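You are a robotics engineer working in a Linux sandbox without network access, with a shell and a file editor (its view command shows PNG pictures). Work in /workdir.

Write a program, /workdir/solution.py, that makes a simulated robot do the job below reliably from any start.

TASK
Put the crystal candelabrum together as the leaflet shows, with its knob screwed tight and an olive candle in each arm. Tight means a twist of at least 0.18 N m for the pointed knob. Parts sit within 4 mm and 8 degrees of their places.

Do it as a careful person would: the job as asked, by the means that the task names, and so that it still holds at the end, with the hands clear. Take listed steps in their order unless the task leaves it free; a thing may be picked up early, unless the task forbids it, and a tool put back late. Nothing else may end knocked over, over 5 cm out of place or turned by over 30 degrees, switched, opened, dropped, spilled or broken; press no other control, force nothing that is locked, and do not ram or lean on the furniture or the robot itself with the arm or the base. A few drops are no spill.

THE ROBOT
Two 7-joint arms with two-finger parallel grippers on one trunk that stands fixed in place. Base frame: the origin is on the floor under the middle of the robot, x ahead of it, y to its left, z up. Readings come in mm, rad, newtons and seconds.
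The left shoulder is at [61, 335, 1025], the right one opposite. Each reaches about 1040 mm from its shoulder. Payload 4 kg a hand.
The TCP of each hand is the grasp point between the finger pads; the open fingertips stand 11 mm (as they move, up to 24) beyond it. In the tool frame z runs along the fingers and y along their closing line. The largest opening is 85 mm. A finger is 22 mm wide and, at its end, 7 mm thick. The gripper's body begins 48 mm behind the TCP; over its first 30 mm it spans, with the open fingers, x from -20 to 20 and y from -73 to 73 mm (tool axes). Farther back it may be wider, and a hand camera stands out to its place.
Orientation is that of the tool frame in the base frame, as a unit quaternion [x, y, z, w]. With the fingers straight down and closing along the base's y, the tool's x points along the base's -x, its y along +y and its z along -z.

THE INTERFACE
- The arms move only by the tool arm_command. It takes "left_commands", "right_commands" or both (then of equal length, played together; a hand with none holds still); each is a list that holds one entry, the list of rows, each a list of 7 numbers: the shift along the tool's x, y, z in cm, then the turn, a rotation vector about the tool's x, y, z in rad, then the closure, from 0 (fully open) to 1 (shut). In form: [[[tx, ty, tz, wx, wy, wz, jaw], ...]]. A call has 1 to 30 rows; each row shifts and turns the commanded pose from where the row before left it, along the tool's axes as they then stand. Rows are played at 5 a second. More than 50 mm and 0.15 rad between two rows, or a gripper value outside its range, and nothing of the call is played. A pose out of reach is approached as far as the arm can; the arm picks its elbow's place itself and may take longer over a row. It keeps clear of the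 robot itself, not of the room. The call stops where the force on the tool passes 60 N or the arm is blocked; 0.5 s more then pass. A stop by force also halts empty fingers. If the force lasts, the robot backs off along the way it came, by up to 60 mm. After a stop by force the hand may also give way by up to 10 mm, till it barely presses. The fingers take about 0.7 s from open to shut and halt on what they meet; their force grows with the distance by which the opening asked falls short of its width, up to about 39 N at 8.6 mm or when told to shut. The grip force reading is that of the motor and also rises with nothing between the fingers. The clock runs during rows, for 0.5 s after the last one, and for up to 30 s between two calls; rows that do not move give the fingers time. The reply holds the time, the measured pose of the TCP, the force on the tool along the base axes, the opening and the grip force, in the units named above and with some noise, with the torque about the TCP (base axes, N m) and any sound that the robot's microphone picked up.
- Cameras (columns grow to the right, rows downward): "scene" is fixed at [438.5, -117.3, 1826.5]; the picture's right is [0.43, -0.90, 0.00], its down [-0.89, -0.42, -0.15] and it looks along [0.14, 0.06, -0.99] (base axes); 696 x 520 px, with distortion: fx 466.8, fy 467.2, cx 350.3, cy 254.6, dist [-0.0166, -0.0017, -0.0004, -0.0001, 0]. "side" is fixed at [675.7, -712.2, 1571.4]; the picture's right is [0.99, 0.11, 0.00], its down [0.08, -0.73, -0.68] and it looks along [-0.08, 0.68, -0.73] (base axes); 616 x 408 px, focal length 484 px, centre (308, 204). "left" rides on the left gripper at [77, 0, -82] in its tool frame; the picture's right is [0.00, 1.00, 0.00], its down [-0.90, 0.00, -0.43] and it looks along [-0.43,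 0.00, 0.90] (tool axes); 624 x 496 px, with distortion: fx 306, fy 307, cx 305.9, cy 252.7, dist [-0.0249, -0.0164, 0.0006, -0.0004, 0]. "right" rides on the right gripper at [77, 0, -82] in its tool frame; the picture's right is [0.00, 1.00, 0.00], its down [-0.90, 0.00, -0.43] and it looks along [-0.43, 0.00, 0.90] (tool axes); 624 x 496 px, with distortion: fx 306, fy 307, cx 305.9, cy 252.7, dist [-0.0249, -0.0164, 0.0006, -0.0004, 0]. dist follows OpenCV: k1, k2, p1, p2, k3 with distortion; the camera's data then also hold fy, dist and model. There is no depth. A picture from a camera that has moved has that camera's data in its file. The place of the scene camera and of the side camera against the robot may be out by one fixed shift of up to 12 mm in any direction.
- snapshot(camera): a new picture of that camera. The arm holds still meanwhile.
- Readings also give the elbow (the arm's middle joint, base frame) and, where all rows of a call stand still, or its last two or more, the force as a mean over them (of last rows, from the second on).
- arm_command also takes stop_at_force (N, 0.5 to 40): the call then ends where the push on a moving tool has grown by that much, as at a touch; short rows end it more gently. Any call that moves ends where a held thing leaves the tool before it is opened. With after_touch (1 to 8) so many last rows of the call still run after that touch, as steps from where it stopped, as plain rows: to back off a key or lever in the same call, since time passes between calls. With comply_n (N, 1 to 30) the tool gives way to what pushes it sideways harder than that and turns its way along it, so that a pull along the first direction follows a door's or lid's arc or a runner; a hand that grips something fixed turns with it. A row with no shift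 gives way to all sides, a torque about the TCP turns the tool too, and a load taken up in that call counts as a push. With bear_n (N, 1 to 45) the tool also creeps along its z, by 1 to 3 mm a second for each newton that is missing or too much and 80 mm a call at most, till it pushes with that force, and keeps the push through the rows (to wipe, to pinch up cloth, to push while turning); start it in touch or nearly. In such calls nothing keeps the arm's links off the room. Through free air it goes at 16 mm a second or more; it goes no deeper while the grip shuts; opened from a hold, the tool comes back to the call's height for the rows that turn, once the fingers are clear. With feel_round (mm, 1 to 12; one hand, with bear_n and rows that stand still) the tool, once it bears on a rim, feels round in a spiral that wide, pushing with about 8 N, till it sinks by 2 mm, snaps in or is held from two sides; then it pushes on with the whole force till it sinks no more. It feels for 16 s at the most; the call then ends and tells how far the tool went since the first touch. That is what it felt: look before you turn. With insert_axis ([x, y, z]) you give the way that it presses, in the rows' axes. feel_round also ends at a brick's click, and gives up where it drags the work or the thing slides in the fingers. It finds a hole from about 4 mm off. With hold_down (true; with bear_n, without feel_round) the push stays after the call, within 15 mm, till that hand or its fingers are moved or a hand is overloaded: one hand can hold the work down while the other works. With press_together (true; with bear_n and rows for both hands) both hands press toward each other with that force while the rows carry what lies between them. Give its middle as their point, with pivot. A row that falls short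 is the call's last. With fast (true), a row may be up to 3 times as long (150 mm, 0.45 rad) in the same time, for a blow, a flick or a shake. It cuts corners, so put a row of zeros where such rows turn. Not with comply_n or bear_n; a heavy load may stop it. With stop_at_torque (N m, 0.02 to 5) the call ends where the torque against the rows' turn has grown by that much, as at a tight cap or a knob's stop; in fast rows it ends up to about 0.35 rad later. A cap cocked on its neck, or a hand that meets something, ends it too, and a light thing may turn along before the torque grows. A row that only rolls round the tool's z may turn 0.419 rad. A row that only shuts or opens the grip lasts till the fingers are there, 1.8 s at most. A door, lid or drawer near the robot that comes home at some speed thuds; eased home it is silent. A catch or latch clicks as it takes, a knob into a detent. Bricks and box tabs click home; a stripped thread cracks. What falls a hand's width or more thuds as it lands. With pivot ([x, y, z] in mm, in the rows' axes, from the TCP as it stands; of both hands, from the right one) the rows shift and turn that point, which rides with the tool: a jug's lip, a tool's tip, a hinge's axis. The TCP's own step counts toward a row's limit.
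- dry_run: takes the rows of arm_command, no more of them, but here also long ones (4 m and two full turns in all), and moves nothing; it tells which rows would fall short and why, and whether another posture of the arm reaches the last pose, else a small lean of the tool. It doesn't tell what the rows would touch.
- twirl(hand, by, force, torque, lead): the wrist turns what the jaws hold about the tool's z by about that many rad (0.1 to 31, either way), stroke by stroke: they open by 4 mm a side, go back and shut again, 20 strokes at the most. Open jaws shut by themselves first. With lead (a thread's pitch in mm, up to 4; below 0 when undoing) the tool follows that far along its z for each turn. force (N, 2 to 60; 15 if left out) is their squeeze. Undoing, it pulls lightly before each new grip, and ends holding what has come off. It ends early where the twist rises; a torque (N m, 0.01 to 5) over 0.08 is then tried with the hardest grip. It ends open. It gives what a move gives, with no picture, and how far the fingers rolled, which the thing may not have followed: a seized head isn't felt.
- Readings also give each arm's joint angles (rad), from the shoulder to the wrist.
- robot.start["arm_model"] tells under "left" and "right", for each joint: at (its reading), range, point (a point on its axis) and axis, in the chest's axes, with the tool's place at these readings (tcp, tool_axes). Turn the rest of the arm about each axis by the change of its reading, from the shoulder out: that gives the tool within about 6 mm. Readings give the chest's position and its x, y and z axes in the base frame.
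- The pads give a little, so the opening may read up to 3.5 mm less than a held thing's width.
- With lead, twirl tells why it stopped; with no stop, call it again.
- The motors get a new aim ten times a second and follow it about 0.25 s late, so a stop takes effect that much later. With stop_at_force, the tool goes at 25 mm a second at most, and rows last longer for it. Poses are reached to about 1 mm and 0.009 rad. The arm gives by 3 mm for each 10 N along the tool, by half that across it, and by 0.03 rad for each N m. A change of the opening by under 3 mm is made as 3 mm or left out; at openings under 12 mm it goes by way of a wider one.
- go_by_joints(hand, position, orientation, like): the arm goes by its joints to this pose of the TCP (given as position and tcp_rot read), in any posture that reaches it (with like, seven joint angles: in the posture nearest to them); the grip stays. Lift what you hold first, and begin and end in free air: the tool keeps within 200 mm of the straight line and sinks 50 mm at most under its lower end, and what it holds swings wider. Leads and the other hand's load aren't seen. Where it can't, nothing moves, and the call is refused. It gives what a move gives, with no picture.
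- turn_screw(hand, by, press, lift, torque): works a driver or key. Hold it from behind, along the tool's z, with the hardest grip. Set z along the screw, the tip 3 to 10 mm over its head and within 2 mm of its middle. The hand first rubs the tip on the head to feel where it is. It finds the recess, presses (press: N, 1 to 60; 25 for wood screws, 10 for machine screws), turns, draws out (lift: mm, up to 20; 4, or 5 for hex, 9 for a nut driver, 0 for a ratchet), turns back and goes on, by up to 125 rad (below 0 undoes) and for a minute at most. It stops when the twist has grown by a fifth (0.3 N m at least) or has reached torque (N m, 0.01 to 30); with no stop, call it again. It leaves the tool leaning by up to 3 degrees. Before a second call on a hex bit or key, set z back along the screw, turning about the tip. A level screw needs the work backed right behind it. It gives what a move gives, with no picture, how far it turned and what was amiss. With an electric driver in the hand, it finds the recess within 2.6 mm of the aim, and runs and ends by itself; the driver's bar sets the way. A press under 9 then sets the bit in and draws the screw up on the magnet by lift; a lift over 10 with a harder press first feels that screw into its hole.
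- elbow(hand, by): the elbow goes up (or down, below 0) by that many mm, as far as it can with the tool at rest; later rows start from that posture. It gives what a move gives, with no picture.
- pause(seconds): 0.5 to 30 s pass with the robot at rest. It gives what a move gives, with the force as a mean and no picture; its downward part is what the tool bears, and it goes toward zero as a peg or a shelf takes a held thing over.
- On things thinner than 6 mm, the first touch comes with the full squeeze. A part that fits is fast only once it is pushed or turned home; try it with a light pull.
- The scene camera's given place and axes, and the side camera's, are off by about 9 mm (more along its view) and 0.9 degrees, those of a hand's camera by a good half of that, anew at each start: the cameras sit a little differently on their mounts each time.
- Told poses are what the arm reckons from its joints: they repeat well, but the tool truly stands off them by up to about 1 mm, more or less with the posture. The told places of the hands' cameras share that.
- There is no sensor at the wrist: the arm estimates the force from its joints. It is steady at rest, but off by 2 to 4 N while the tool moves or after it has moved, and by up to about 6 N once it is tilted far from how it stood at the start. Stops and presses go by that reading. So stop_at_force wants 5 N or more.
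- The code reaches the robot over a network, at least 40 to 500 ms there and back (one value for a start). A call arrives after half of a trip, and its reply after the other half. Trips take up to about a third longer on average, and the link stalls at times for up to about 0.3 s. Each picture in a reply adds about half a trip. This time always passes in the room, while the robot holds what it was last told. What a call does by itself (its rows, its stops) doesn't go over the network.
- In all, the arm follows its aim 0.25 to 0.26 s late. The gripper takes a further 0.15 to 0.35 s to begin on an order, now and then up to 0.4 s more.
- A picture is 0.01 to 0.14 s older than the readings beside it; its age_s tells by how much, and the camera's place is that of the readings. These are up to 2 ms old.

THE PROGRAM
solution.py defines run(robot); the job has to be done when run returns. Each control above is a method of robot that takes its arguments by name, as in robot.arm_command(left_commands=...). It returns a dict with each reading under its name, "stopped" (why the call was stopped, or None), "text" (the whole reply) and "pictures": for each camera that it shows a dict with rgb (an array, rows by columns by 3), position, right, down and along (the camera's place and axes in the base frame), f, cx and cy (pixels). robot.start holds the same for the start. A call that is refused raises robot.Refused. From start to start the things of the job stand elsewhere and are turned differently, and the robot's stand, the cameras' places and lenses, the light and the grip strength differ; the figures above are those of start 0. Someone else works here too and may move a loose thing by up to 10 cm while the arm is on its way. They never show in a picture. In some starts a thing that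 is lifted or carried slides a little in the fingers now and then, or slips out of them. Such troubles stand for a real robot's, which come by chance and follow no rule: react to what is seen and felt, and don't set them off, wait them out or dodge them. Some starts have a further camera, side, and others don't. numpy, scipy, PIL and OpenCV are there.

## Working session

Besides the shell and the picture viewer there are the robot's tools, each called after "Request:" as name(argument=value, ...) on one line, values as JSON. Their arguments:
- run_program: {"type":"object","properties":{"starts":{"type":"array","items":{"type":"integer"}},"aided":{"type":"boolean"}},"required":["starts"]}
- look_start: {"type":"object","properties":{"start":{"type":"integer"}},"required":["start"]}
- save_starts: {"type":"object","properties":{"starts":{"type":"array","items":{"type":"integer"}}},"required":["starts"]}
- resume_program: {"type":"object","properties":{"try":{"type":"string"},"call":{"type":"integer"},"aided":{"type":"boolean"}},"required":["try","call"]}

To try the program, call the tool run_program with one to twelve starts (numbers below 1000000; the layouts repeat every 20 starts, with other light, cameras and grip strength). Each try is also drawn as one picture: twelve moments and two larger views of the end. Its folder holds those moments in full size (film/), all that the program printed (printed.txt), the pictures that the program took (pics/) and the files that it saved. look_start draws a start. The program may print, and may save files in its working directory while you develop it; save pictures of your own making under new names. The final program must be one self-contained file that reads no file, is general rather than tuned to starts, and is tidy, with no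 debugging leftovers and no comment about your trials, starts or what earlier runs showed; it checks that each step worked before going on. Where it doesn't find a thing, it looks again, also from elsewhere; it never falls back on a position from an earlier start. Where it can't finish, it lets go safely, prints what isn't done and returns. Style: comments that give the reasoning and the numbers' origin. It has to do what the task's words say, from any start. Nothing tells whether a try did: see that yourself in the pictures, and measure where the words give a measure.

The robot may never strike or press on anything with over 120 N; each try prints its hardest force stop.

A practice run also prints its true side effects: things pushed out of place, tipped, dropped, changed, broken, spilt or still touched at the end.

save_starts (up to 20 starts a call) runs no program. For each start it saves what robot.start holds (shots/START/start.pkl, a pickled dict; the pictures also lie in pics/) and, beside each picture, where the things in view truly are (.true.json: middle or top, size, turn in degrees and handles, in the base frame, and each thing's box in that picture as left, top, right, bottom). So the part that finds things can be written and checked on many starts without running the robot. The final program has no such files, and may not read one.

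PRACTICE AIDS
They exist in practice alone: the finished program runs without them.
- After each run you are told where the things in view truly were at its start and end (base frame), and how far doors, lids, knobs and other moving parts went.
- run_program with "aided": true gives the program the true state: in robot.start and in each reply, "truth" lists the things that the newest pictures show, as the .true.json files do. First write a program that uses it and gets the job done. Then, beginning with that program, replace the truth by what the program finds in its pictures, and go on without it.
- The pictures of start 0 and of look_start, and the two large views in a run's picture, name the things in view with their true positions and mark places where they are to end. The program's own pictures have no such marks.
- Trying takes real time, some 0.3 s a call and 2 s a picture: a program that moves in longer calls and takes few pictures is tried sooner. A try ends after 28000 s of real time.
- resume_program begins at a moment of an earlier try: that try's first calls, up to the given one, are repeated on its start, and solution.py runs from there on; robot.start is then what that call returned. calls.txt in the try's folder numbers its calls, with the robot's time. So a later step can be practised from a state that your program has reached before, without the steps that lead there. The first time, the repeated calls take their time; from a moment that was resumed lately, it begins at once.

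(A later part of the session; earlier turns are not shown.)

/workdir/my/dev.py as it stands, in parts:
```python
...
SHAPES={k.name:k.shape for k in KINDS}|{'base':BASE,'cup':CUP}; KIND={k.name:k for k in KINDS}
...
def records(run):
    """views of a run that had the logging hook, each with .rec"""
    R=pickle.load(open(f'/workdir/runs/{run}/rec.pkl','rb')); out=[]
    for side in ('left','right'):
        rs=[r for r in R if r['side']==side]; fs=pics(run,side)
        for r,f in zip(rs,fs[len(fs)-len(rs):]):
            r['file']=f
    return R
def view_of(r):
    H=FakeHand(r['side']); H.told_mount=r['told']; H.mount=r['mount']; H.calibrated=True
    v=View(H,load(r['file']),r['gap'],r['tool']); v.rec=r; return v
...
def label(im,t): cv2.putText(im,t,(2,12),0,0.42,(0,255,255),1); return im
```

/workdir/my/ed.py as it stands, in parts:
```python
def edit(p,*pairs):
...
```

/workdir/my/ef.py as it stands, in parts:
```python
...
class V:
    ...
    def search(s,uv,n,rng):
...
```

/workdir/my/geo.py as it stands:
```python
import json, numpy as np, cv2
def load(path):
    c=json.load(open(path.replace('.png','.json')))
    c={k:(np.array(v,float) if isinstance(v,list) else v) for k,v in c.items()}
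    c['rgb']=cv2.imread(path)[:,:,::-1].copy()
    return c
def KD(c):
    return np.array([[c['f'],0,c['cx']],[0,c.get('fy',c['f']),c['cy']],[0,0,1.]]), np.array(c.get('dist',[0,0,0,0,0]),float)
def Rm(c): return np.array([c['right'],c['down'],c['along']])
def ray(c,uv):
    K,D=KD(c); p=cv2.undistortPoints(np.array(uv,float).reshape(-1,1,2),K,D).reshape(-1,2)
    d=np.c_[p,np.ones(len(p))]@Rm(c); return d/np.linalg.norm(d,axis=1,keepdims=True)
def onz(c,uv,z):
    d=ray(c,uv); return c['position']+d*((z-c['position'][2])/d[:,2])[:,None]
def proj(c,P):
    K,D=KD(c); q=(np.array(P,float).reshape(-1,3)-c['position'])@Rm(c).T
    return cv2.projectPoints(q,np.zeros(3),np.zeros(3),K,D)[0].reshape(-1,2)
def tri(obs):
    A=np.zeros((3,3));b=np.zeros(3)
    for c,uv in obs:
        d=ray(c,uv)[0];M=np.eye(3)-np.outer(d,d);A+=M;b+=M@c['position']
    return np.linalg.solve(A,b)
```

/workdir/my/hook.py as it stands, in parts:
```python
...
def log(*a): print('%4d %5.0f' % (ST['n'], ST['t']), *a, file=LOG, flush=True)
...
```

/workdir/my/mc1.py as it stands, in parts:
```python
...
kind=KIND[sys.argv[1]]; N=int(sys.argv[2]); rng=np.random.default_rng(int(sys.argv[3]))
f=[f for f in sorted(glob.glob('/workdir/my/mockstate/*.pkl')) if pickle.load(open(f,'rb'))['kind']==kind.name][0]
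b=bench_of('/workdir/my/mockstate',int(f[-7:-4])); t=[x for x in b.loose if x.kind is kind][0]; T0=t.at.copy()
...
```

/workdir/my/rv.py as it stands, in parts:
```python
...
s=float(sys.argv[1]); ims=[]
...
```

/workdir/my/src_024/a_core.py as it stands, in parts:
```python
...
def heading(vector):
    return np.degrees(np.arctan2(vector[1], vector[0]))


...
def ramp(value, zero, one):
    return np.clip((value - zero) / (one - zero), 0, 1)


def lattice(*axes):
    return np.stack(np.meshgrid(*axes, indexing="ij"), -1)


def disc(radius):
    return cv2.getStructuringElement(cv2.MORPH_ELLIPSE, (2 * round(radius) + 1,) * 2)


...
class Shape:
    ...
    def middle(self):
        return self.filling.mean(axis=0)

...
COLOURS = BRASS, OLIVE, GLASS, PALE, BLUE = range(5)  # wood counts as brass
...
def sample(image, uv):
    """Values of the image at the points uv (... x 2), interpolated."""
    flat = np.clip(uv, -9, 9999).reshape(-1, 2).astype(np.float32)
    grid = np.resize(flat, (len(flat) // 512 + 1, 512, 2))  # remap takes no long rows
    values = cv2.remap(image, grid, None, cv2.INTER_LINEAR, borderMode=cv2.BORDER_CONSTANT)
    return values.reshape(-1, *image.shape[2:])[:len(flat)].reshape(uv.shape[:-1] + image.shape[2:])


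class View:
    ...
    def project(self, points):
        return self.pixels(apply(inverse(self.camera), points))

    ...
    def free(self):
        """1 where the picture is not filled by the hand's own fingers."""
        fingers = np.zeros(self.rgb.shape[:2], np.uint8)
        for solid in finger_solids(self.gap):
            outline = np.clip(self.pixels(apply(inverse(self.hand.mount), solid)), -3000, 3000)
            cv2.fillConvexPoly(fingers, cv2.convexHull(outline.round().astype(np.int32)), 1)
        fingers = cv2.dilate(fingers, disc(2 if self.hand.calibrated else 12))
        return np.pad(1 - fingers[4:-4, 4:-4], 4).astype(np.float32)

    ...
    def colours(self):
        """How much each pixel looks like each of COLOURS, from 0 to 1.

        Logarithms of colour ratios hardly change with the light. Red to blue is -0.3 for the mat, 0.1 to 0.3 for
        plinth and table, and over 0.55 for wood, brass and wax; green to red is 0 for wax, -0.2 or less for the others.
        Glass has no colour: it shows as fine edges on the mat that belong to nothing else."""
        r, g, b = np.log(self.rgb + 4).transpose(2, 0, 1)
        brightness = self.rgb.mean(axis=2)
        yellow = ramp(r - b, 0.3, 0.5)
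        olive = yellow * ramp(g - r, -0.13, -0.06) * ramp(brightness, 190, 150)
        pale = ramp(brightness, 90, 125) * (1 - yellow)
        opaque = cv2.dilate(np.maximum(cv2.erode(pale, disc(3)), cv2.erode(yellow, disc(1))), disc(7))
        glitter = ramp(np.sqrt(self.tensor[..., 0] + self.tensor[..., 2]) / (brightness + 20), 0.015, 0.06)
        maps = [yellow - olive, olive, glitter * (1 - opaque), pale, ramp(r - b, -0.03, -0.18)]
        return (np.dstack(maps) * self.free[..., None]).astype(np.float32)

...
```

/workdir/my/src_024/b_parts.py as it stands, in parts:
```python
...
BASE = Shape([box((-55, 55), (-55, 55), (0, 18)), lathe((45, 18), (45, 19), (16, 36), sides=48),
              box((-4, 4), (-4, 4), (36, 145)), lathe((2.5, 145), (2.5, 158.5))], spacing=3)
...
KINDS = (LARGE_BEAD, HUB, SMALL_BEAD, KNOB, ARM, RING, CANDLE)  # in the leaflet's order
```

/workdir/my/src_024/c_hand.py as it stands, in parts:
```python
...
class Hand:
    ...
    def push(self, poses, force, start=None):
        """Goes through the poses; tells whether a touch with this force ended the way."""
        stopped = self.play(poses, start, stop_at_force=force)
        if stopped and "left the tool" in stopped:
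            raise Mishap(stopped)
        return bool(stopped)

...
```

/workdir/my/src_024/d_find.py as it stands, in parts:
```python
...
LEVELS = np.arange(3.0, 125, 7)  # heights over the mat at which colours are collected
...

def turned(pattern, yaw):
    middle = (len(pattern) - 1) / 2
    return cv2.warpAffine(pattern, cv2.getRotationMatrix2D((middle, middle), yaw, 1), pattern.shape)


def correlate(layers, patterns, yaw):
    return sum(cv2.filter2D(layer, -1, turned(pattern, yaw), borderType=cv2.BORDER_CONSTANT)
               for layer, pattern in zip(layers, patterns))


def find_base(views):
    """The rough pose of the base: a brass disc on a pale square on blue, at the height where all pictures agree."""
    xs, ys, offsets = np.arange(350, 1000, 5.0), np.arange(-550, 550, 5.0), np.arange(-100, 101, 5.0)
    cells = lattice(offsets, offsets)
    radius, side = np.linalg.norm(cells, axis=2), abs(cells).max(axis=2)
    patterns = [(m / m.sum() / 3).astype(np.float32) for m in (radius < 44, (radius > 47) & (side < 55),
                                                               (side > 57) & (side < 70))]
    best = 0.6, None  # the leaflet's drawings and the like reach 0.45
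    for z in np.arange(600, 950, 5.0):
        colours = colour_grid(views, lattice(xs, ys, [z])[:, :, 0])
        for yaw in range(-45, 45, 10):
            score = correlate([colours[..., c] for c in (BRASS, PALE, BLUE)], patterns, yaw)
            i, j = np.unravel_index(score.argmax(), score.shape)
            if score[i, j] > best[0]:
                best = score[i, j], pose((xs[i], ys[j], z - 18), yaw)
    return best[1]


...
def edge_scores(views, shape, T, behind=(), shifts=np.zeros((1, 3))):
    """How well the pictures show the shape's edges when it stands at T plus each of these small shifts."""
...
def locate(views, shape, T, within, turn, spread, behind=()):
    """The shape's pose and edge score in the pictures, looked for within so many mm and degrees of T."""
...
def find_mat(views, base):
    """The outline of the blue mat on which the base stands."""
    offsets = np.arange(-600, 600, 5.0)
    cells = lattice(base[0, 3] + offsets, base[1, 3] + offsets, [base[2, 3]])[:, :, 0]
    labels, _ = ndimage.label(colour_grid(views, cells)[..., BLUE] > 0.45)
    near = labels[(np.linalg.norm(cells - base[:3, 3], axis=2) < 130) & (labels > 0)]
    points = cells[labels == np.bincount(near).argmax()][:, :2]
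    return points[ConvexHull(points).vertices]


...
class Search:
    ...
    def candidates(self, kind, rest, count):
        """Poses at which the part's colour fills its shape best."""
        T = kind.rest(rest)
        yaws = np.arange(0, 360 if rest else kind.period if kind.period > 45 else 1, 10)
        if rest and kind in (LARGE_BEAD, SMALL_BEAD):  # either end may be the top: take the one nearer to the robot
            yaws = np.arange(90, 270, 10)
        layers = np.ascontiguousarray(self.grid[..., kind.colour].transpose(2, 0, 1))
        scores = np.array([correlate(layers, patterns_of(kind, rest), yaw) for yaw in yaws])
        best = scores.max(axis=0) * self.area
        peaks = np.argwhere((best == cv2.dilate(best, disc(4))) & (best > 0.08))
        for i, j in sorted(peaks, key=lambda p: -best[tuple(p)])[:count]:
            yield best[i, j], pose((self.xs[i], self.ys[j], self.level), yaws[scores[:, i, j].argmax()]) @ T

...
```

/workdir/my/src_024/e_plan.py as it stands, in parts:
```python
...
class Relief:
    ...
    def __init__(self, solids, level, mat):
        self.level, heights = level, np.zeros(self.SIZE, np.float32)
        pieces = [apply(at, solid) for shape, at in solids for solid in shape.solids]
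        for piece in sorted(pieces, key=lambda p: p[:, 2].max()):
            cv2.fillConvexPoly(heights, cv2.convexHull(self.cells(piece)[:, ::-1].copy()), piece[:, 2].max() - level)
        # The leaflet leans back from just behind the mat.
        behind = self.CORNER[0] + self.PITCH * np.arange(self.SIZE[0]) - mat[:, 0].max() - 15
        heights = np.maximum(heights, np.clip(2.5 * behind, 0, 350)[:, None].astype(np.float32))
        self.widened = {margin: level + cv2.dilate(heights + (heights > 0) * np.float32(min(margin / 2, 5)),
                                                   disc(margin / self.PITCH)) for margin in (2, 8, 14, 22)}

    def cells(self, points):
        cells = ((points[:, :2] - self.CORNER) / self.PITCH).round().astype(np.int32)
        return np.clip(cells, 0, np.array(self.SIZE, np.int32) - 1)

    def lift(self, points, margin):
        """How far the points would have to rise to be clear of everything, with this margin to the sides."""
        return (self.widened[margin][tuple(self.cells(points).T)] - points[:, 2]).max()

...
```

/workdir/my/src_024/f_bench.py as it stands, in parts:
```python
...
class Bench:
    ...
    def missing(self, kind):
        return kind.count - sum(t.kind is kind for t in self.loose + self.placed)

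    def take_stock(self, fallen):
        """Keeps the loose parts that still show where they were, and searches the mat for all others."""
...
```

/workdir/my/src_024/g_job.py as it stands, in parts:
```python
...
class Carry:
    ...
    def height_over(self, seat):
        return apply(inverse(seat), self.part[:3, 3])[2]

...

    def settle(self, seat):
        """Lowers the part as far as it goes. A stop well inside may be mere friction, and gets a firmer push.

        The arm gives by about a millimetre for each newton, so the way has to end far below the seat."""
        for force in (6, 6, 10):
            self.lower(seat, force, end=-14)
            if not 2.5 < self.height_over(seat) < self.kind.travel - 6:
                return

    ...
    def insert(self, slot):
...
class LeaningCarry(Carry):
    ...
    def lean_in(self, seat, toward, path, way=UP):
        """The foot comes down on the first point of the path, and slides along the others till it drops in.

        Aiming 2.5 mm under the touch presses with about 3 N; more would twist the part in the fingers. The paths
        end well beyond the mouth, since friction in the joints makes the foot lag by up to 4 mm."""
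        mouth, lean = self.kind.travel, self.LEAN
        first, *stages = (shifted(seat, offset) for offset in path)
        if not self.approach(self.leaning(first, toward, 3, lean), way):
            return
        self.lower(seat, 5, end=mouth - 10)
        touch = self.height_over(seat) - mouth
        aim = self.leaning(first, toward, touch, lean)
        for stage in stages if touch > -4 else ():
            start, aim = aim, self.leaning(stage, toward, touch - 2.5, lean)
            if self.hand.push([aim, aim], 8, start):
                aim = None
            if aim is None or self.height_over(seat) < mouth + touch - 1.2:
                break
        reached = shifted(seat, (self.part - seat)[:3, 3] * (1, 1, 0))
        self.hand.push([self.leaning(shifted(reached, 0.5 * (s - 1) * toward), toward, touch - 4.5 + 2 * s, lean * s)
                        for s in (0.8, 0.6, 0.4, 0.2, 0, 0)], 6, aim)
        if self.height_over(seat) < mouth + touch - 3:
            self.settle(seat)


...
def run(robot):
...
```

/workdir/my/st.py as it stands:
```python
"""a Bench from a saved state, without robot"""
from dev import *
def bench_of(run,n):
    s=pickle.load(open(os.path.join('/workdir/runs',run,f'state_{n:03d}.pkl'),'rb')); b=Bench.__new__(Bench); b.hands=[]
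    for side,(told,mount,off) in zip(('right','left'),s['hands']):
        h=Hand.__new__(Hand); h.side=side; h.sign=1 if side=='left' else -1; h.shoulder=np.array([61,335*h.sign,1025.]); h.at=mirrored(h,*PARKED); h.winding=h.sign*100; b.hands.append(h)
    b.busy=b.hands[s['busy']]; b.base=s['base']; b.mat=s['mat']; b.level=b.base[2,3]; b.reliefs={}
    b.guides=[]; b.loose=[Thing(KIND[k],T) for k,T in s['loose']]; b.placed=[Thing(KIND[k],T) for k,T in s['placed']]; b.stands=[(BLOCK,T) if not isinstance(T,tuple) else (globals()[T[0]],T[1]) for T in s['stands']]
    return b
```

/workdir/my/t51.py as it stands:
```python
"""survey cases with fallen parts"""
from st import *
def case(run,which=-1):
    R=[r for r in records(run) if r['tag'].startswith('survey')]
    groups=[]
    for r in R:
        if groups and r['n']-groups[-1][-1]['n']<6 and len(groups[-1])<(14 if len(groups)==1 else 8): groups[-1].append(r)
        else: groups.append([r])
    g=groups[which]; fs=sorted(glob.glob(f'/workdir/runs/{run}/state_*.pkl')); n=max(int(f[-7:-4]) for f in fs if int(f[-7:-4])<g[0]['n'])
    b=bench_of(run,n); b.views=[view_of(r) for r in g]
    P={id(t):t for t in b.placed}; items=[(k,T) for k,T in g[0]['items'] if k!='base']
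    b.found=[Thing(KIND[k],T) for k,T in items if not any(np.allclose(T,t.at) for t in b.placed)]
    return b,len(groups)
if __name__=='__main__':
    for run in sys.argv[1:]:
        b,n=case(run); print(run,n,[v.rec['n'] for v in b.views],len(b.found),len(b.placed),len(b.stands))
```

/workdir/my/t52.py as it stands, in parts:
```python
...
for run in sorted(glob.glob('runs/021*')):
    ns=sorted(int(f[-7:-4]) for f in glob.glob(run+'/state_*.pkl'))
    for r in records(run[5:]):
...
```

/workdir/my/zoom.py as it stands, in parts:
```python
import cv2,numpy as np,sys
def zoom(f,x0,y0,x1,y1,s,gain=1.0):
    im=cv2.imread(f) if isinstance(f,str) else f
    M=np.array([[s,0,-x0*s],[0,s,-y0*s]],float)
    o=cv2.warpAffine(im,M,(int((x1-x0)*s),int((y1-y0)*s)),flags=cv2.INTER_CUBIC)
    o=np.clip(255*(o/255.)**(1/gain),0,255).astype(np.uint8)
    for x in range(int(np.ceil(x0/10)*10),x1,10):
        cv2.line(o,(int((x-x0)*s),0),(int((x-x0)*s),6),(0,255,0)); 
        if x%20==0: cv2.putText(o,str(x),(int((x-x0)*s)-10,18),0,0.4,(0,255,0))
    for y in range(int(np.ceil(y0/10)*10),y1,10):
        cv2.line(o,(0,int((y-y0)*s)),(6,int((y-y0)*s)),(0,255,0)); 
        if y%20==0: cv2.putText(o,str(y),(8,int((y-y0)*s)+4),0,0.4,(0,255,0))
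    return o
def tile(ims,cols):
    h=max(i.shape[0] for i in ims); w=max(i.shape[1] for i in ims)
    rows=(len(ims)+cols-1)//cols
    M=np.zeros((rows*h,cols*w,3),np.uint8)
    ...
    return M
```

```bash
cd /workdir; sed -n '/^ *16[0-9] /,/^ *20[0-9] .*shows/p' runs/024_start61/log.txt | cut -c1-150 | head -70; echo; sed -n '/^ *5[0-9] .*PLAN/,/^ *11[0-9] /p' runs/024_start68/log.txt | cut -c1-200 | head -30; head -4 runs/024_start66/log.txt | cut -c1-700; cat my/rv.py
```

```text
 160   490   pre d [-1.4 -0.6  0. ] [-89.3   2.7  -0. ] s1.06 j7 -33
 164   498   took gap 19.6 grip 32.0 held [-0.7  0.  -0.1]
 167   508   part d [-0.5 -0.6  0.8] [-0.5 -0.1 -0.4] s0.73 j7 123
 167   508   guide d [ 0.8 -0.9  0. ] [605.7  -9.5 832.7] yaw 0.2 s0.65
 167   508    toward [0.6 0.8 0. ]
 173   518   aim True [-0.1  1.1 -0.8] [0.2 0.1 0.4]
 174   520   lower True [ 0.3 -1.3 21.4] F [-0.3  1.4  0. ]
 175   521     lean False [ 0.3  0.3 19.3] F [-1.5 -1.  -0.3] gap 19.6
 176   523     lean False [ 1.1  0.8 18.3] F [ 3.5  1.2 -0.3] gap 19.2
 177   525   lower True [ 1.   0.4 14. ] F [ 0.6  1.1 -6.6]
 178   526   withdraw True [ 2.6 -1.6 33. ] F [ 0.8  2.7 -0.6]
 180   528   part d [ 1.1  0.1 -0.2] [ 0.5 -0.6  0.2] s0.73 j7 122
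 180   528   guide d [-1.1  2.6  0. ] [604.6  -6.9 832.7] yaw 1.2 s0.62
 180   528    toward [0.6 0.8 0. ]
 186   540   aim True [0.1 0.9 0.1] [-0.2 -0.1  0.1]
 187   542   lower True [-0.  -2.5 22.1] F [-0.4  3.   0.4]
 188   543     lean False [-0.5  0.6 19.4] F [ 1.  -1.  -0.6] gap 19.2
 189   545     lean False [ 0.6  0.3 18.3] F [ 4.3  1.5 -0.8] gap 19.2
 190   547   lower True [ 1.2 -0.3 14.4] F [ 1.1  1.5 -4.9]
 191   548   withdraw True [ 0.6 -3.  33.6] F [ 1.1  2.6 -1.7]
 193   550   FOLLOW True [602.9  -5.3 744.7] 2.003857220980469 0.1s
 195   553   part d [ 1.6  0.5 -0.6] [ 0.8 -0.7  0.4] s0.77 j7 120
 195   553   guide d [ 0.7 -3.4  0. ] [603.3  -6.  832.7] yaw 2.4 s0.63
 195   553    toward [0.6 0.8 0. ]
 201   564   aim True [0.2 1.9 0.1] [-0.1  0.1  0. ]
 202   566   lower True [ 1.2 -2.3 22.1] F [-0.4  1.9  0.9]
 203   567     lean False [ 1.3  0.1 19.9] F [-1.8 -0.2 -0.1] gap 19.6
 204   570     lean False [ 2.  -0.7 18.7] F [-0.8  1.6  0. ] gap 19.6
 205   572   lower True [ 2.2 -0.7 -0.1] F [ 0.3 -0.8  1.6]
 206   572   is_in True ratio 0.96
 210   578   shows True [0.5 0.1 0. ] s1.02
 211   578 PLAN 0.1s arm  (65.6, 0, 58) left from [752. 253. 786.] [156.8   9.   -2.5] to [582.  -7. 835.] [69.9 10.   0. ]
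 213   584   pre d [-2.1 -0.3  0. ] [-89.2   2.7   0. ] s1.10 j7 14
 217   593   took gap 19.6 grip 32.0 held [-0.2  0.  -0.3]
 219   599   part d [-0.8 -3.9 -1. ] [ 0.1  0.9 -3.9] s0.62 j7 69
 219   599   guide d [0.5 0.2 0. ] [603.8  -5.9 832.7] yaw 2.2 s0.53
 219   599    toward [ 0.6 -0.8  0. ]
 225   609   aim True [-0.7  0.6 -0.5] [0.1 0.1 0.4]
 226   611   lower True [-0.3  1.3 21.4] F [ 0.3 -0.6  0.1]
 227   612     lean False [ 0.9  0.7 18.6] F [-3.5  1.9 -1.8] gap 19.2
 228   614     lean False [ 1.   0.6 16.5] F [-1.  -0.9 -2.2] gap 19.2
 229   617   lower True [1.3 0.8 1.8] F [ 0.4 -0.1  0.4]
 230   617   is_in True ratio 0.97
 234   622   shows True [-0.7  0.2  0. ] s0.93
 236   627 PLAN 0.6s ring  (0, 0, 5) right from [ 710. -315.  750.] [-103.4   15.    -0. ] to [691.  -1. 879.] [-133.6   13.6   -1.5]
 238   633   pre d [-0.6  0.2  0. ] [1.2 0.  0. ] s1.03 j7 67
 242   641   took gap 46.4 grip 31.4 held [-0.4  0.  -0.5]
 244   646   part d [-0.3 -0.2 -0.1] [ 0.  -0.5  0.5] s0.56 j7 11
 244   646   guide d [ 0.3 -2.7  0. ] [689.7  -4.2 833.1] yaw 1.8 s0.85
 250   656   aim True [ 0.2 -0.5 -0.1] [-0.   0.2 -0.3]
 251   661   lower True [ 0.9  0.6 -1.1] F [-1.  -2.   0.9]
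 255   666   shows True [0.2 0.3 0. ] s1.48
 256   666 PLAN 0.5s ring  (0, 0, 5) right from [ 711. -221.  750.] [-135.4   10.     0. ] to [600.  83. 879.] [-132.3    8.6    1.4]
 258   671   pre d [-1.4 -0.2  0. ] [-1.5  0.   0. ] s1.01 j7 24
 262   680   took gap 48.0 grip 31.4 held [ 0.8  0.  -0.2]
 264   684   part d [0.6 0.2 0.1] [-0.1  0.9 -0.8] s0.51 j7 -2
 264   684   guide d [-0.4 -1.9  0. ] [599.2  79.1 833.1] yaw 92.4 s0.72
 267   690   aim True [-0.2 -0.  -0.4] [-0.2 -0.2 -0.2]
 268   694   lower True [0.5 0.  0.3] F [-1.2 -0.9  1.4]
 272   700   shows True [-1.2  1.   0. ] s1.64
 273   700 PLAN 0.4s ring  (0, 0, 5) right from [ 792. -314.  750.] [-164.6   15.     0. ] to [606. -93. 879.] [-163.3   15.5   -2. ]
 275   706   pre d [ 0.1 -0.8  0. ] [2.5 0.  0. ] s1.03 j7 6
 279   715   took gap 45.6 grip 31.8 held [-0.6  0.  -0.4]
 281   720   part d [0.5 0.2 0. ] [-0.3 -0.4  0.1] s0.52 j7 -21
 281   720   guide d [-0.3 -3.9  0. ] [606.2 -95.2 833.1] yaw -87.8 s0.74
 287   730   aim True [ 0.3 -0.3  0.2] [-0.2 -0.2 -0.1]
 288   734   lower True [-0.2  0.3 -0.2] F [-0.3 -0.8  1.6]
 292   740   shows True [-0.   0.2  0. ] s1.44
 293   740 PLAN 0.3s ring  (0, 0, 5) right from [ 792. -220.  750.] [-165.2   15.     0. ] to [515.  -9. 879.] [-162.6   16.9    0.5]
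 295   744   pre d [-0.2 -0.6  0. ] [-2.5  0.   0. ] s0.69 j7 -3

  52    87 PLAN 0.2s hub  (0, 0, 12) left from [575. 126. 756.] [180.  25.   0.] to [605.  -9. 832.] [180.  25.   0.]
  54    91   pre d [-0.5  0.3  0. ] [-0.1  0.   0. ] s1.15 j7 -14
  57    96 MISHAP <run_path>.Mishap: the fingers closed to 0.0 mm, which is not the hub
  85   121 stock 4.5s base [605.4 -10.  744.4] -0.04 off [ 0.1 -1.2 -0.3] mat [ 525.4 -365. ] [865.4 345. ] missing {}
  85   121       candle [ 560. -230.  803.]  s0.89; candle [ 625. -230.  803.]  s1.21; candle [ 625. -311.  803.]  s1.13; candle [ 560. -310.  803.]  s0.96; arm [690. 253. 785.]  s1.04; arm [566. 253.
  87   129 PLAN 0.1s hub  (0, 0, 12) left from [627. 191. 756.] [269.2  25.    0. ] to [605.  -9. 832.] [180.  25.   0.]
  89   135   pre d [-0.  -0.6  0. ] [-0.8  0.   0. ] s1.18 j7 -95
  93   142   took gap 58.0 grip 43.3 held [0.5 0.  0.4]
  95   147   FOLLOW False [605.4 -10.  744.4] -0.04399729032497471 28.8s
  95   147   part d [-0.5  0.   0.1] [-0.2 -0.6 -0. ] s0.72 j7 -29
  95   147   guide d [-0.  -0.1  0. ] [605.1  -9.1 744.4] yaw -0.0 s0.97
  98   151   aim True [-0.3  0.1 -0.4] [0.1 0.1 0. ]
  99   157   lower True [-0.4 -0.4  0.8] F [ 1.8  0.  -1.1]
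 103   162   shows True [-0.2 -0.2  0. ] s1.07
 105   166 PLAN 0.3s small bead  (0, 0, 18) right from [ 660. -136.  763.] [-112.4   10.     0. ] to [605.  -9. 854.] [-112.5   10.     0. ]
 107   171   pre d [-0.6 -1.   0. ] [-0.7  0.   0. ] s0.70 j7 47
 107   171   pre d [-0.6 -1.   0. ] [-0.7  0.   0. ] s0.70 j7 47
 111   180   took gap 30.4 grip 42.8 held [-0.8  0.  -1.3]
  30    49 stock 3.7s base [605.2  -9.4 745.4] -0.03 off [ 0.2 -0.3 -0.5] mat [ 525.2 -364.4] [865.2 345.6] missing {'ring': 1}
  30    49       candle [ 560. -230.  804.]  s1.03; arm [566. 253. 787.]  s0.90; candle [ 626. -310.  804.]  s0.86; candle [ 625. -230.  804.]  s0.86; arm [628. 253. 787.]  s0.84; arm [690. 253. 787.]  s0.83; candle [ 561. -310.  804.]  s0.81; hub [575. 126. 757.]  s1.38; knob [ 574. -134.  757.]  s1.12; ring [ 711. -316.  751.]  s0.79; small bead [ 660. -135.  764.]  s0.73; arm [752. 253. 787.]  s0.69; large bead [670. 126. 771.]  s0.68; ring [ 793. -221.  751.]  s0.64; ring [ 792. -314.  751.]  s0.60
  55    75 stock 3.5s base [605.2  -9.4 745.4] -0.03 off [ 0.2 -0.3 -0.5] mat [ 525.2 -364.4] [865.2 345.6] missing {}
  55    75       candle [ 560. -230.  804.]  s0.98; arm [566. 253. 787.]  s1.08; candle [ 625. -310.  804.]  s1.12; candle [ 626. -230.  804.]  s1.15; arm [628. 253. 787.]  s1.07; arm [690. 253. 787.]  s1.01; candle [ 560. -310.  804.]  s1.09; hub [575. 126. 757.]  s1.03; knob [ 575. -135.  757.]  s0.95; ring [ 710. -315.  751.]  s0.90; small bead [ 660. -135.  764.]  s0.94; arm [752. 252. 787.]  s1.01; large bead [670. 125. 771.]  s0.97; ring [ 792. -219.  751.]  s0.92; ring [ 793. -315.  751.]  s0.91; ring [ 711. -219.  751.]  s0.79
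"""show sights of a run: rv.py scale run:n,n,n run:n ...   (raw above, overlay below)"""
from dev import *
s=float(sys.argv[1]); ims=[]
for a in sys.argv[2:]:
    run,ns=a.split(':'); R=records(run)
    for n in map(int,ns.split(',')):
        r=[r for r in R if r['n']==n][0]; v=view_of(r); it=[(SHAPES[k],T) for k,T in r['items']]
        big=[i for i in it if i[0] is not BASE] or it
        uv=np.vstack([v.project(apply(T,S.corners)) for S,T in big]) if it else np.array([[0,0],[624,496]])
        b=(*np.maximum(uv.min(0)-25,0),*np.minimum(uv.max(0)+25,[624,496]))
        ims.append(vcat([label(show(v,it,s=s,box_=b,dots=False),'%s %d %s'%(run[-2:],n,r['tag'])),show(v,it,s=s,box_=b)]))
cv2.imwrite('/tmp/v.png',hcat(ims))
```

```bash
cd /workdir; cat > /tmp/mem.py <<'EOF'
import resource,subprocess,sys
subprocess.run(sys.argv[1:]); print('peak MB',resource.getrusage(resource.RUSAGE_CHILDREN).ru_maxrss/1024)
EOF
python3 /tmp/mem.py python3 my/mock.py 2 drop:hub | tail -3; python3 /tmp/mem.py python3 -c "import solution"
```

```text
hub: the hub does not show in its place
done: the candelabrum is together
peak MB 475.09375
peak MB 84.46484375
```

```bash
cd /workdir; cat > my/t54.py <<'EOF'
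import re,glob,sys
TR={'lar':122.5,'hub':70.5,'sma':48.5,'kno':6.5,'arm':19.3,'rin':25,'can':22}
for f in sorted(sum([glob.glob(f'/workdir/runs/{r}*/log.txt') for r in sys.argv[1:]],[])):
    seq=[];k=None
    for l in list(open(f))+['PLAN x end']:
        m=re.search(r'PLAN \S+ (\w+)',l)
        if m:
            if k and k!='kno' and (seq.count('|')>1 or sum(s[0]=='L' for s in seq)>(2 if k=='arm' else 1)): print(f.split('/')[-2][-2:],k,' '.join(seq))
            k=m.group(1)[:3]; seq=[]
        m=re.search(r'(lower|lean) (\w+) \[([^\]]*)\] F \[([^\]]*)\]',l)
        if m: seq.append(('L' if m.group(1)=='lower' else 'n')+('' if m.group(2)=='True' else '-')+m.group(3).split()[2]+('(%s)'%m.group(4).split()[2] if m.group(1)=='lower' else ''))
        if 'part d' in l: seq.append('|')
        if ' feel' in l: seq.append('feel')
EOF
python3 my/t54.py 021 024; python3 my/rv.py 1 024_start68:95
```

```text
55 lar | L36.8(-3.7) L0.4(0.)
55 arm | L21.7(0.3) n-21.7 n-19. n18.7 | L20.8(0.8) n-19.1 n-17.4 L10.7(-5.7) L-0.1(0.1)
55 arm | L21.2(3.) n-20.8 n-20.6 n-20.6 n16.5 L3.1(0.9) L1.9(2.7)
57 arm | L21.2(1.6) n-20.9 n-20.9 n-20.7 n20.8 | L21.2(3.1) n-21. n-19.1 n-16.9 L1.5(2.3)
57 arm | L21.4(3.1) n-21.2 n-20.3 n-20.3 n19.8 | L22.(3.9) n-21.4 n-21. n-20.9 n21.1 | L21.8(2.3) n-19. n-16.6 L0.8(1.7)
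58 arm | L21.3(-0.5) n-21.2 n-21.1 n-20.9 n21.2 | L21.3(-1.6) n-21.6 n-21.4 n-21.3 n21.6 | L19.9(0.) n-19.7 n-17.5 n-14.7 L-0.3(-2.4)
59 hub | L56.2(-0.7) L54.3(-1.9) L-0.2(-0.3)
61 arm | L21.4(0.) n-19.3 n-18.3 L14.(-6.6) | L22.1(0.4) n-19.4 n-18.3 L14.4(-4.9) | L22.1(0.9) n-19.9 n-18.7 L-0.1(1.6)
65 hub | L55.5(-2.5) L55.4(-3.1) L0.3(-0.7)
65 can | L19.8(-1.6) | L20.(-2.1) n-17.7 n-15.5 L0.(0.5)
66 lar | L106.(-2.6) L0.1(1.2)
66 hub | L4.2(-2.5) L0.4(-2.4)
68 can | L20.4(2.6) | L-10.(3.8) n-3.5 L-0.6(2.1)
69 lar | L3.(3.7) L3.(3.5) L3.(3.8)
```

View /tmp/v.png

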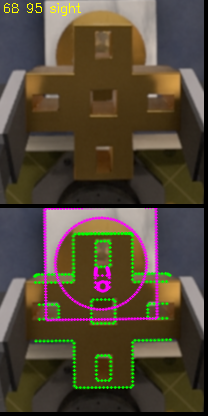

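```bash
cd /workdir; cat > /tmp/t.py <<'EOF'
import sys; sys.path.insert(0,'/workdir/my')
from st import *
run='024_start68'; r=[r for r in records(run) if r['n']==95][0]; v=view_of(r); (k,P),(g,G)=r['items']
b=bench_of(run,51) if os.path.exists('/workdir/runs/'+run+'/state_051.pkl') else None
ns=sorted(int(f[-7:-4]) for f in glob.glob('runs/'+run+'/state_*.pkl')); b=bench_of(run,max(n for n in ns if n<95))
behind=[t.solid for t in b.placed]+[(SHAPES[k],r['prior'])]
print(b.base[:3,3],G[:3,3])
for w,t in ((0,0),(1.5,0),(24,0),(24,10)):
    at,s=locate([v],BASE,b.base,w,t,[2,2,0,0,0,2],behind); print(w,t,at[:3,3],heading(at[:,0]),s)
offsets=np.arange(-24,24.1,1.5); sh=lattice(offsets,offsets,[0.]).reshape(-1,3); sc=edge_scores([v],BASE,b.base,behind,sh); i=np.argsort(-sc)[:6]; print(sh[i],sc[i])
EOF
python3 /tmp/t.py
```

```text
[605.45  -9.99 744.37] [605.15  -9.12 744.37]
0 0 [605.16  -9.17 744.37] 0.05632540844386407 0.9734473735354552
1.5 0 [605.16  -9.14 744.37] 0.03312441010955222 0.9734271481055249
24 0 [605.16  -9.14 744.37] 0.03312441010955222 0.9734271481055249
24 10 [605.16  -9.14 744.37] 0.03312441010955222 0.9734271481055249
[[ 0.   1.5  0. ]
 [ 0.   0.   0. ]
 [-1.5  0.   0. ]
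 [-1.5  1.5  0. ]
 [ 1.5  1.5  0. ]
 [ 0.   3.   0. ]] [0.97 0.96 0.95 0.95 0.91 0.9 ]
```

```bash
cd /workdir; grep -n "\.free\|\.colours\|colour_grid\|\"free\"" src/*.py my/dev.py my/hook.py; python3 -c "import numpy,cv2,scipy; print(numpy.__version__,cv2.__version__,scipy.__version__)"; nproc
```

```text
src/a_core.py:267:        for name in ("free", "colours"):
src/a_core.py:319:        return (np.dstack(maps) * self.free[..., None]).astype(np.float32)
src/a_core.py:333:            shown &= sample(self.free, uv) > 0.5
src/a_core.py:343:        tint = np.ascontiguousarray(self.colours[..., colour])
src/d_find.py:29:def colour_grid(views, points):
src/d_find.py:34:        total = total + np.concatenate([sample(view.colours[..., :3], uv), sample(view.colours[..., 3:], uv)], -1)
src/d_find.py:35:        seen = seen + sample(view.free, uv)
src/d_find.py:58:        colours = colour_grid(views, lattice(xs, ys, [z])[:, :, 0])
src/d_find.py:158:    labels, _ = ndimage.label(colour_grid(views, cells)[..., BLUE] > 0.45)
src/d_find.py:166:    showing = [v for v in views if sample(v.free, v.project(point)[None])[0] > 0.5]
src/d_find.py:187:        self.grid = colour_grid(views, lattice(self.xs, self.ys, level + LEVELS))
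my/dev.py:36:    if free: im[...,2]=np.where(view.free>0,im[...,2],np.minimum(im[...,2].astype(int)+50,255))
2.3.5 4.12.0 1.16.1
2
```

```bash
cd /workdir/my; python3 - <<'EOF'
from ed import edit
edit('src/a_core.py',
("return np.pad(1 - fingers[4:-4, 4:-4], 4).astype(np.float32)","return np.pad(1 - fingers[4:-4, 4:-4], 4)"),
("each of COLOURS, from 0 to 1.","each of COLOURS, from 0 to 255."),
("        return (np.dstack(maps) * self.free[..., None]).astype(np.float32)\n",
"""        return [(255 * m * self.free).round().astype(np.uint8) for m in maps]

    def tint(self, colour, uv):
        return sample(self.colours[colour], uv) / np.float32(255)
"""),
("shown &= sample(self.free, uv) > 0.5","shown &= sample(self.free, uv) > 0"),
("""        tint = np.ascontiguousarray(self.colours[..., colour])
        return 0.1 + 0.9 * ramp(abs(sample(tint, uv + 2.5 * normals) - sample(tint, uv - 2.5 * normals)), 0, 0.3)
""","""        change = self.tint(colour, uv + 2.5 * normals) - self.tint(colour, uv - 2.5 * normals)
        return 0.1 + 0.9 * ramp(abs(change), 0, 0.3)
"""))
edit('src/d_find.py',
(("def colour_grid(views, points):","def turned("),'''def colour_grid(views, xs, ys, z):
    """A map of each of COLOURS on a level plane, averaged over the pictures that show it."""
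    points, total, seen = lattice(xs, ys, [z])[:, :, 0], 0, 0
    for view in views:
        uv = view.project(points)
        total = total + np.array([view.tint(colour, uv) for colour in COLOURS])
        seen = seen + sample(view.free, uv)
    return total / np.maximum(seen, min(2, len(views)))


'''),
("colours = colour_grid(views, lattice(xs, ys, [z])[:, :, 0])","colours = colour_grid(views, xs, ys, z)[[BRASS, PALE, BLUE]]"),
("correlate([colours[..., c] for c in (BRASS, PALE, BLUE)], patterns, yaw)","correlate(colours, patterns, yaw)"),
(("    offsets = np.arange(-600, 600, 5.0)\n","    return points[ConvexHull"),"""    xs, ys = base[:2, 3, None] + np.arange(-600, 600, 5.0)
    cells, (labels, _) = lattice(xs, ys), ndimage.label(colour_grid(views, xs, ys, base[2, 3])[BLUE] > 0.45)
    near = labels[(np.linalg.norm(cells - base[:2, 3], axis=2) < 130) & (labels > 0)]
    points = cells[labels == np.bincount(near).argmax()]
"""),
("v.project(point)[None])[0] > 0.5]","v.project(point)[None])[0]]"),
("""        self.grid = colour_grid(views, lattice(self.xs, self.ys, level + LEVELS))
        self.area = np.zeros(self.grid.shape[:2], np.uint8)""","""        self.grid = np.stack([colour_grid(views, self.xs, self.ys, level + z) for z in LEVELS], axis=1)
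        self.area = np.zeros(self.grid.shape[2:], np.uint8)"""),
("""        layers = np.ascontiguousarray(self.grid[..., kind.colour].transpose(2, 0, 1))
        scores = np.array([correlate(layers, patterns_of""","""        scores = np.array([correlate(self.grid[kind.colour], patterns_of"""))
edit('src/e_plan.py',
(("        self.widened = {","    def cells"),"""        self.widened = {margin: cv2.dilate(heights + (heights > 0) * np.float32(min(margin / 2, 5)),
                                           disc(margin / self.PITCH)) for margin in (2, 8, 14, 22)}

"""),
("return (self.widened[margin][tuple(self.cells(points).T)] - points[:, 2]).max()","return self.level + (self.widened[margin][tuple(self.cells(points).T)] - points[:, 2]).max()"))
edit('src/g_job.py',
('''    def settle(self, seat):
        """Lowers the part as far as it goes. A stop well inside may be mere friction, and gets a firmer push.
''','''    def settle(self, seat, touch=0.0):
        """Lowers the part as far as it goes. A stop well inside may be mere friction, and gets a firmer push.
'''),
("< self.kind.travel - 6:\n                return","< self.kind.travel + touch - 5.5:\n                return"),
("""        if self.height_over(seat) < mouth + touch - 3:
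            self.settle(seat)""","""        if self.height_over(seat) < mouth + touch - 3:
            self.settle(seat, max(touch, 0))"""))
EOF
cd /workdir; my/build.sh dev; python3 /tmp/mem.py python3 my/mock.py 2 drop:hub | tail -4; grep -A3 "stock" /tmp/mock2/log.txt | cut -c1-200 | head -20; grep -B8 MISHAP /tmp/mock2/log.txt | cut -c1-160 | tail -22
```

```text
1733 solution.py
hub: the held thing left the tool
hub: the hub does not show in its place
done: the candelabrum is together
peak MB 274.97265625
  30    47 stock 3.9s base [605.1 -10.  746.7] 0.05 off [0.1 1.4 0.1] mat [ 520.1 -370. ] [870.1 350. ] missing {'candle': 1}
  30    47       arm [689. 249. 788.]  s1.01; arm [566. 249. 788.]  s0.98; arm [628. 249. 788.]  s0.98; arm [750. 250. 788.]  s0.89; knob [ 575. -134.  759.]  s1.68; ring [ 709. -219.  752.]  s1.49; r
  55    72 stock 4.4s base [605.1 -10.  746.7] 0.05 off [0.1 1.4 0.1] mat [ 520.1 -370. ] [870.1 350. ] missing {}
  55    72       arm [689. 249. 788.]  s1.16; arm [566. 249. 788.]  s1.17; arm [627. 249. 788.]  s1.16; arm [751. 249. 788.]  s1.17; knob [ 575. -135.  759.]  s1.37; ring [ 709. -219.  752.]  s2.15; r
  56    72 PLAN 0.4s large bead  (0, 0, 27) right from [670. 124. 772.] [-156.7   40.     0. ] to [605. -10. 783.] [-157.5   40.     0. ]
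  58    76   pre d [0.3 2.1 0. ] [0.2 0.  0. ] s1.43 j7 -19
--
 109   143 stock 4.2s base [605.1 -10.  746.7] 0.05 off [0.1 1.4 0.1] mat [ 520.1 -370. ] [870.1 350. ] missing {}
 109   143       arm [689. 250. 788.]  s1.18; arm [565. 249. 788.]  s1.15; arm [627. 250. 788.]  s1.15; arm [751. 250. 788.]  s1.17; knob [ 575. -134.  759.]  s1.38; ring [ 709. -219.  752.]  s2.09; r
 109   143 NO PLAN 0.1s hub
 110   143 PLAN 0.4s hub MOVE (0, 0, 12) left from [560. 132. 775.] [273.4  21.3  -0.7] to [617. 135. 776.] [180.  20.  -0.]
--
 165   228 stock 4.4s base [605.1 -10.  746.7] 0.05 off [0.1 1.4 0.1] mat [ 520.1 -370. ] [870.1 350. ] missing {'hub': 1}
 165   228       arm [689. 249. 788.]  s1.13; arm [566. 249. 788.]  s1.13; arm [627. 249. 788.]  s1.14; arm [751. 249. 788.]  s1.17; knob [ 574. -134.  759.]  s1.35; ring [ 710. -219.  752.]  s2.17; r
 166   228 PLAN 0.5s small bead  (0, 0, 18) right from [ 660. -135.  765.] [-160.7   10.     0. ] to [605. -11. 857.] [-157.5   10.     0. ]
 168   231   pre d [1.5 1.8 0. ] [-1.5  0.   0. ] s1.28 j7 1
  64    86   guide d [-0.4  1.   0. ] [604.7  -9.  746.7] yaw 0.0 s0.97
  67    90   aim True [ 0.1 -0.1 -0. ] [-0.1 -0.1 -0. ]
  69    99   lower True [-0.  -0.1 -0.1] F [0 0 0]
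  73   103   shows True [ 0.  -0.3  0. ] s1.70
  74   103 PLAN 0.4s hub  (0, 0, 12) right from [574. 124. 758.] [-179.9   25.     0. ] to [605.  -9. 835.] [-180.   25.    0.]
  76   106   pre d [0.8 2.  0. ] [0. 0. 0.] s0.97 j7 -50
  80   113   took gap 58 grip 0 held [0.  0.  0.1]
  81   114    ! arm_command the held thing left the tool []
  81   114 MISHAP Mishap: the held thing left the tool
--
 125   175   pre d [-0.6 -0.2  1.9] [173.8  87.8  -5.8] s0.33 j7 146
 125   175   pre d [-1.6 -0.1 -4.6] [   7.6   88.9 -172.2] s0.89 j7 146
 129   182   took gap 58 grip 0 held [0.  0.  0.1]
 131   188   part d [ 0.  -0.7 -0.1] [-0.1 -0.  -0.8] s0.49 j7 76
 131   188   guide d [ 0.3 -2.   0. ] [604.9 -11.  746.7] yaw 0.0 s0.91
 134   193   aim True [-0.   0.   0.1] [-0.   0.1 -0. ]
 135   199   lower True [ 0.1  0.  -0.6] F [0 0 0]
 139   203   shows False [0.1 0.2 0. ] s0.41
 139   203 MISHAP Mishap: the hub does not show in its place
```

```bash
cd /workdir; cat > my/t55.py <<'EOF'
"""current take_stock on the fallen cases"""
from t51 import *
for run in ['020_start48','020_start50','020_start51','020_start52','020_start53','021_start59','017_start46','017_start47','016_start39']:
    b,n=case(run); t0=time.time(); b.take_stock(True)
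    print(run,len(b.views),'placed',len(b.placed),'missing',{k.name:b.missing(k) for k in KINDS if b.missing(k)},'%.1fs'%(time.time()-t0))
    print('    ','; '.join('%s %s z%.2f s%.2f'%(t.kind.name[:5],t.middle.round(),t.at[2,2],t.score) for t in b.loose if t.kind.colour!=GLASS and not t.on_stand or t.score<0.7))
EOF
python3 my/t55.py; cat my/exp2.py
```

```text
020_start48 8 placed 0 missing {'arm': 1} 8.1s
     hub [576. 125. 756.] z1.00 s0.96; knob [ 576. -135.  756.] z1.00 s1.16; arm [610. 143. 759.] z0.27 s0.75; large [750.  -0. 769.] z0.08 s0.45
020_start50 8 placed 0 missing {'arm': 2, 'candle': 1} 7.8s
     hub [574. 126. 757.] z1.00 s0.76; knob [ 576. -135.  757.] z1.00 s1.14
020_start51 8 placed 0 missing {} 7.6s
     hub [575. 126. 756.] z1.00 s1.02; knob [ 576. -135.  756.] z1.00 s1.30; arm [605. 250. 759.] z0.41 s0.76; ring [675. -89. 750.] z1.00 s0.57; arm [721. 249. 757.] z0.42 s0.52
020_start52 8 placed 0 missing {'arm': 1, 'ring': 1} 8.3s
     hub [575. 125. 756.] z1.00 s0.96; knob [ 565. -137.  757.] z1.00 s1.23; arm [748. 209. 758.] z0.28 s0.63
020_start53 8 placed 0 missing {'arm': 1} 8.4s
     hub [574. 125. 757.] z1.00 s1.02; knob [ 579. -119.  757.] z1.00 s1.22; arm [569. 211. 758.] z0.36 s0.73
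021_start59 8 placed 7 missing {'arm': 1} 4.8s
     
017_start46 8 placed 7 missing {'arm': 1} 5.3s
     
017_start47 8 placed 5 missing {} 5.7s
     arm [621. 266. 763.] z0.47 s0.79
016_start39 8 placed 7 missing {} 2.0s
     arm [595. 153. 758.] z0.39 s0.88


# ---- let many parts fall, then survey
def _run(robot):
    import os
    rng = np.random.default_rng(int(np.asarray(robot.start['pictures']['left']['rgb']).sum()) % 100000); log('cwd', os.getcwd())
    j = Job(robot); b = j.bench; b.explore(); B = b.base
    hub = B @ pose((0, 0, 88)); arm = lambda y: hub @ pose(yaw=y) @ pose((SLOT_RADIUS, 0, 2.7))
    seats = {LARGE_BEAD: lambda: B @ pose((0, 0, 36)), HUB: lambda: hub, SMALL_BEAD: lambda: B @ pose((0, 0, 110)), KNOB: lambda: B @ pose((0, 0, 152)),
             ARM: lambda: arm(90 * rng.integers(4)), RING: lambda: arm(90 * rng.integers(4)) @ pose((CUP_RADIUS, 0, FLANGE)), CANDLE: lambda: arm(90 * rng.integers(4)) @ pose((CUP_RADIUS, 0, CUP_FLOOR))}
    for kind in (RING, RING, KNOB, SMALL_BEAD, LARGE_BEAD, ARM, ARM, CANDLE, CANDLE):
        try:
            seat = seats[kind](); c = j.carry = j.choose([t for t in b.loose if t.kind is kind], seat)
            if not c: continue
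            c.take(); h = c.hand
            if rng.random() < 0.25:
                way = b.relief().route(h, h.at, c.tool_over(seat, kind.travel + HOVER), c.load); top = way[0] if len(way) > 1 else shifted(h.at, 100 * UP)
                mid = h.between(top, way[-2] if len(way) > 2 else way[-1], 10); h.move(top, mid[int(len(mid) * rng.uniform(0.1, 0.6))])
            else:
                h.move(shifted(h.at, rng.uniform(10, 90) * UP))
            log('DROP', kind.name, c.part[:3, 3]); h.set_gap(c.grip.opening); h.move(shifted(h.at, max(0, 1000 - h.at[2, 3]) * UP))
        except (Mishap, robot.Refused) as m:
            log('MISHAP', m); j.rescue()
    with open('state_%03d.pkl' % ST['n'], 'wb') as f:
        pickle.dump(dict(kind='', base=b.base, mat=b.mat, hands=[(h.told_mount, h.mount, h.offset) for h in b.hands], busy=b.hands.index(b.busy),
            loose=[(x.kind.name, x.at) for x in b.loose], placed=[], stands=[('BLOCK' if S is BLOCK else 'PIN' if S is PIN else 'PEG', T) for S, T in b.stands]), f)
    b.survey(); b.survey(); b.use(None)
```

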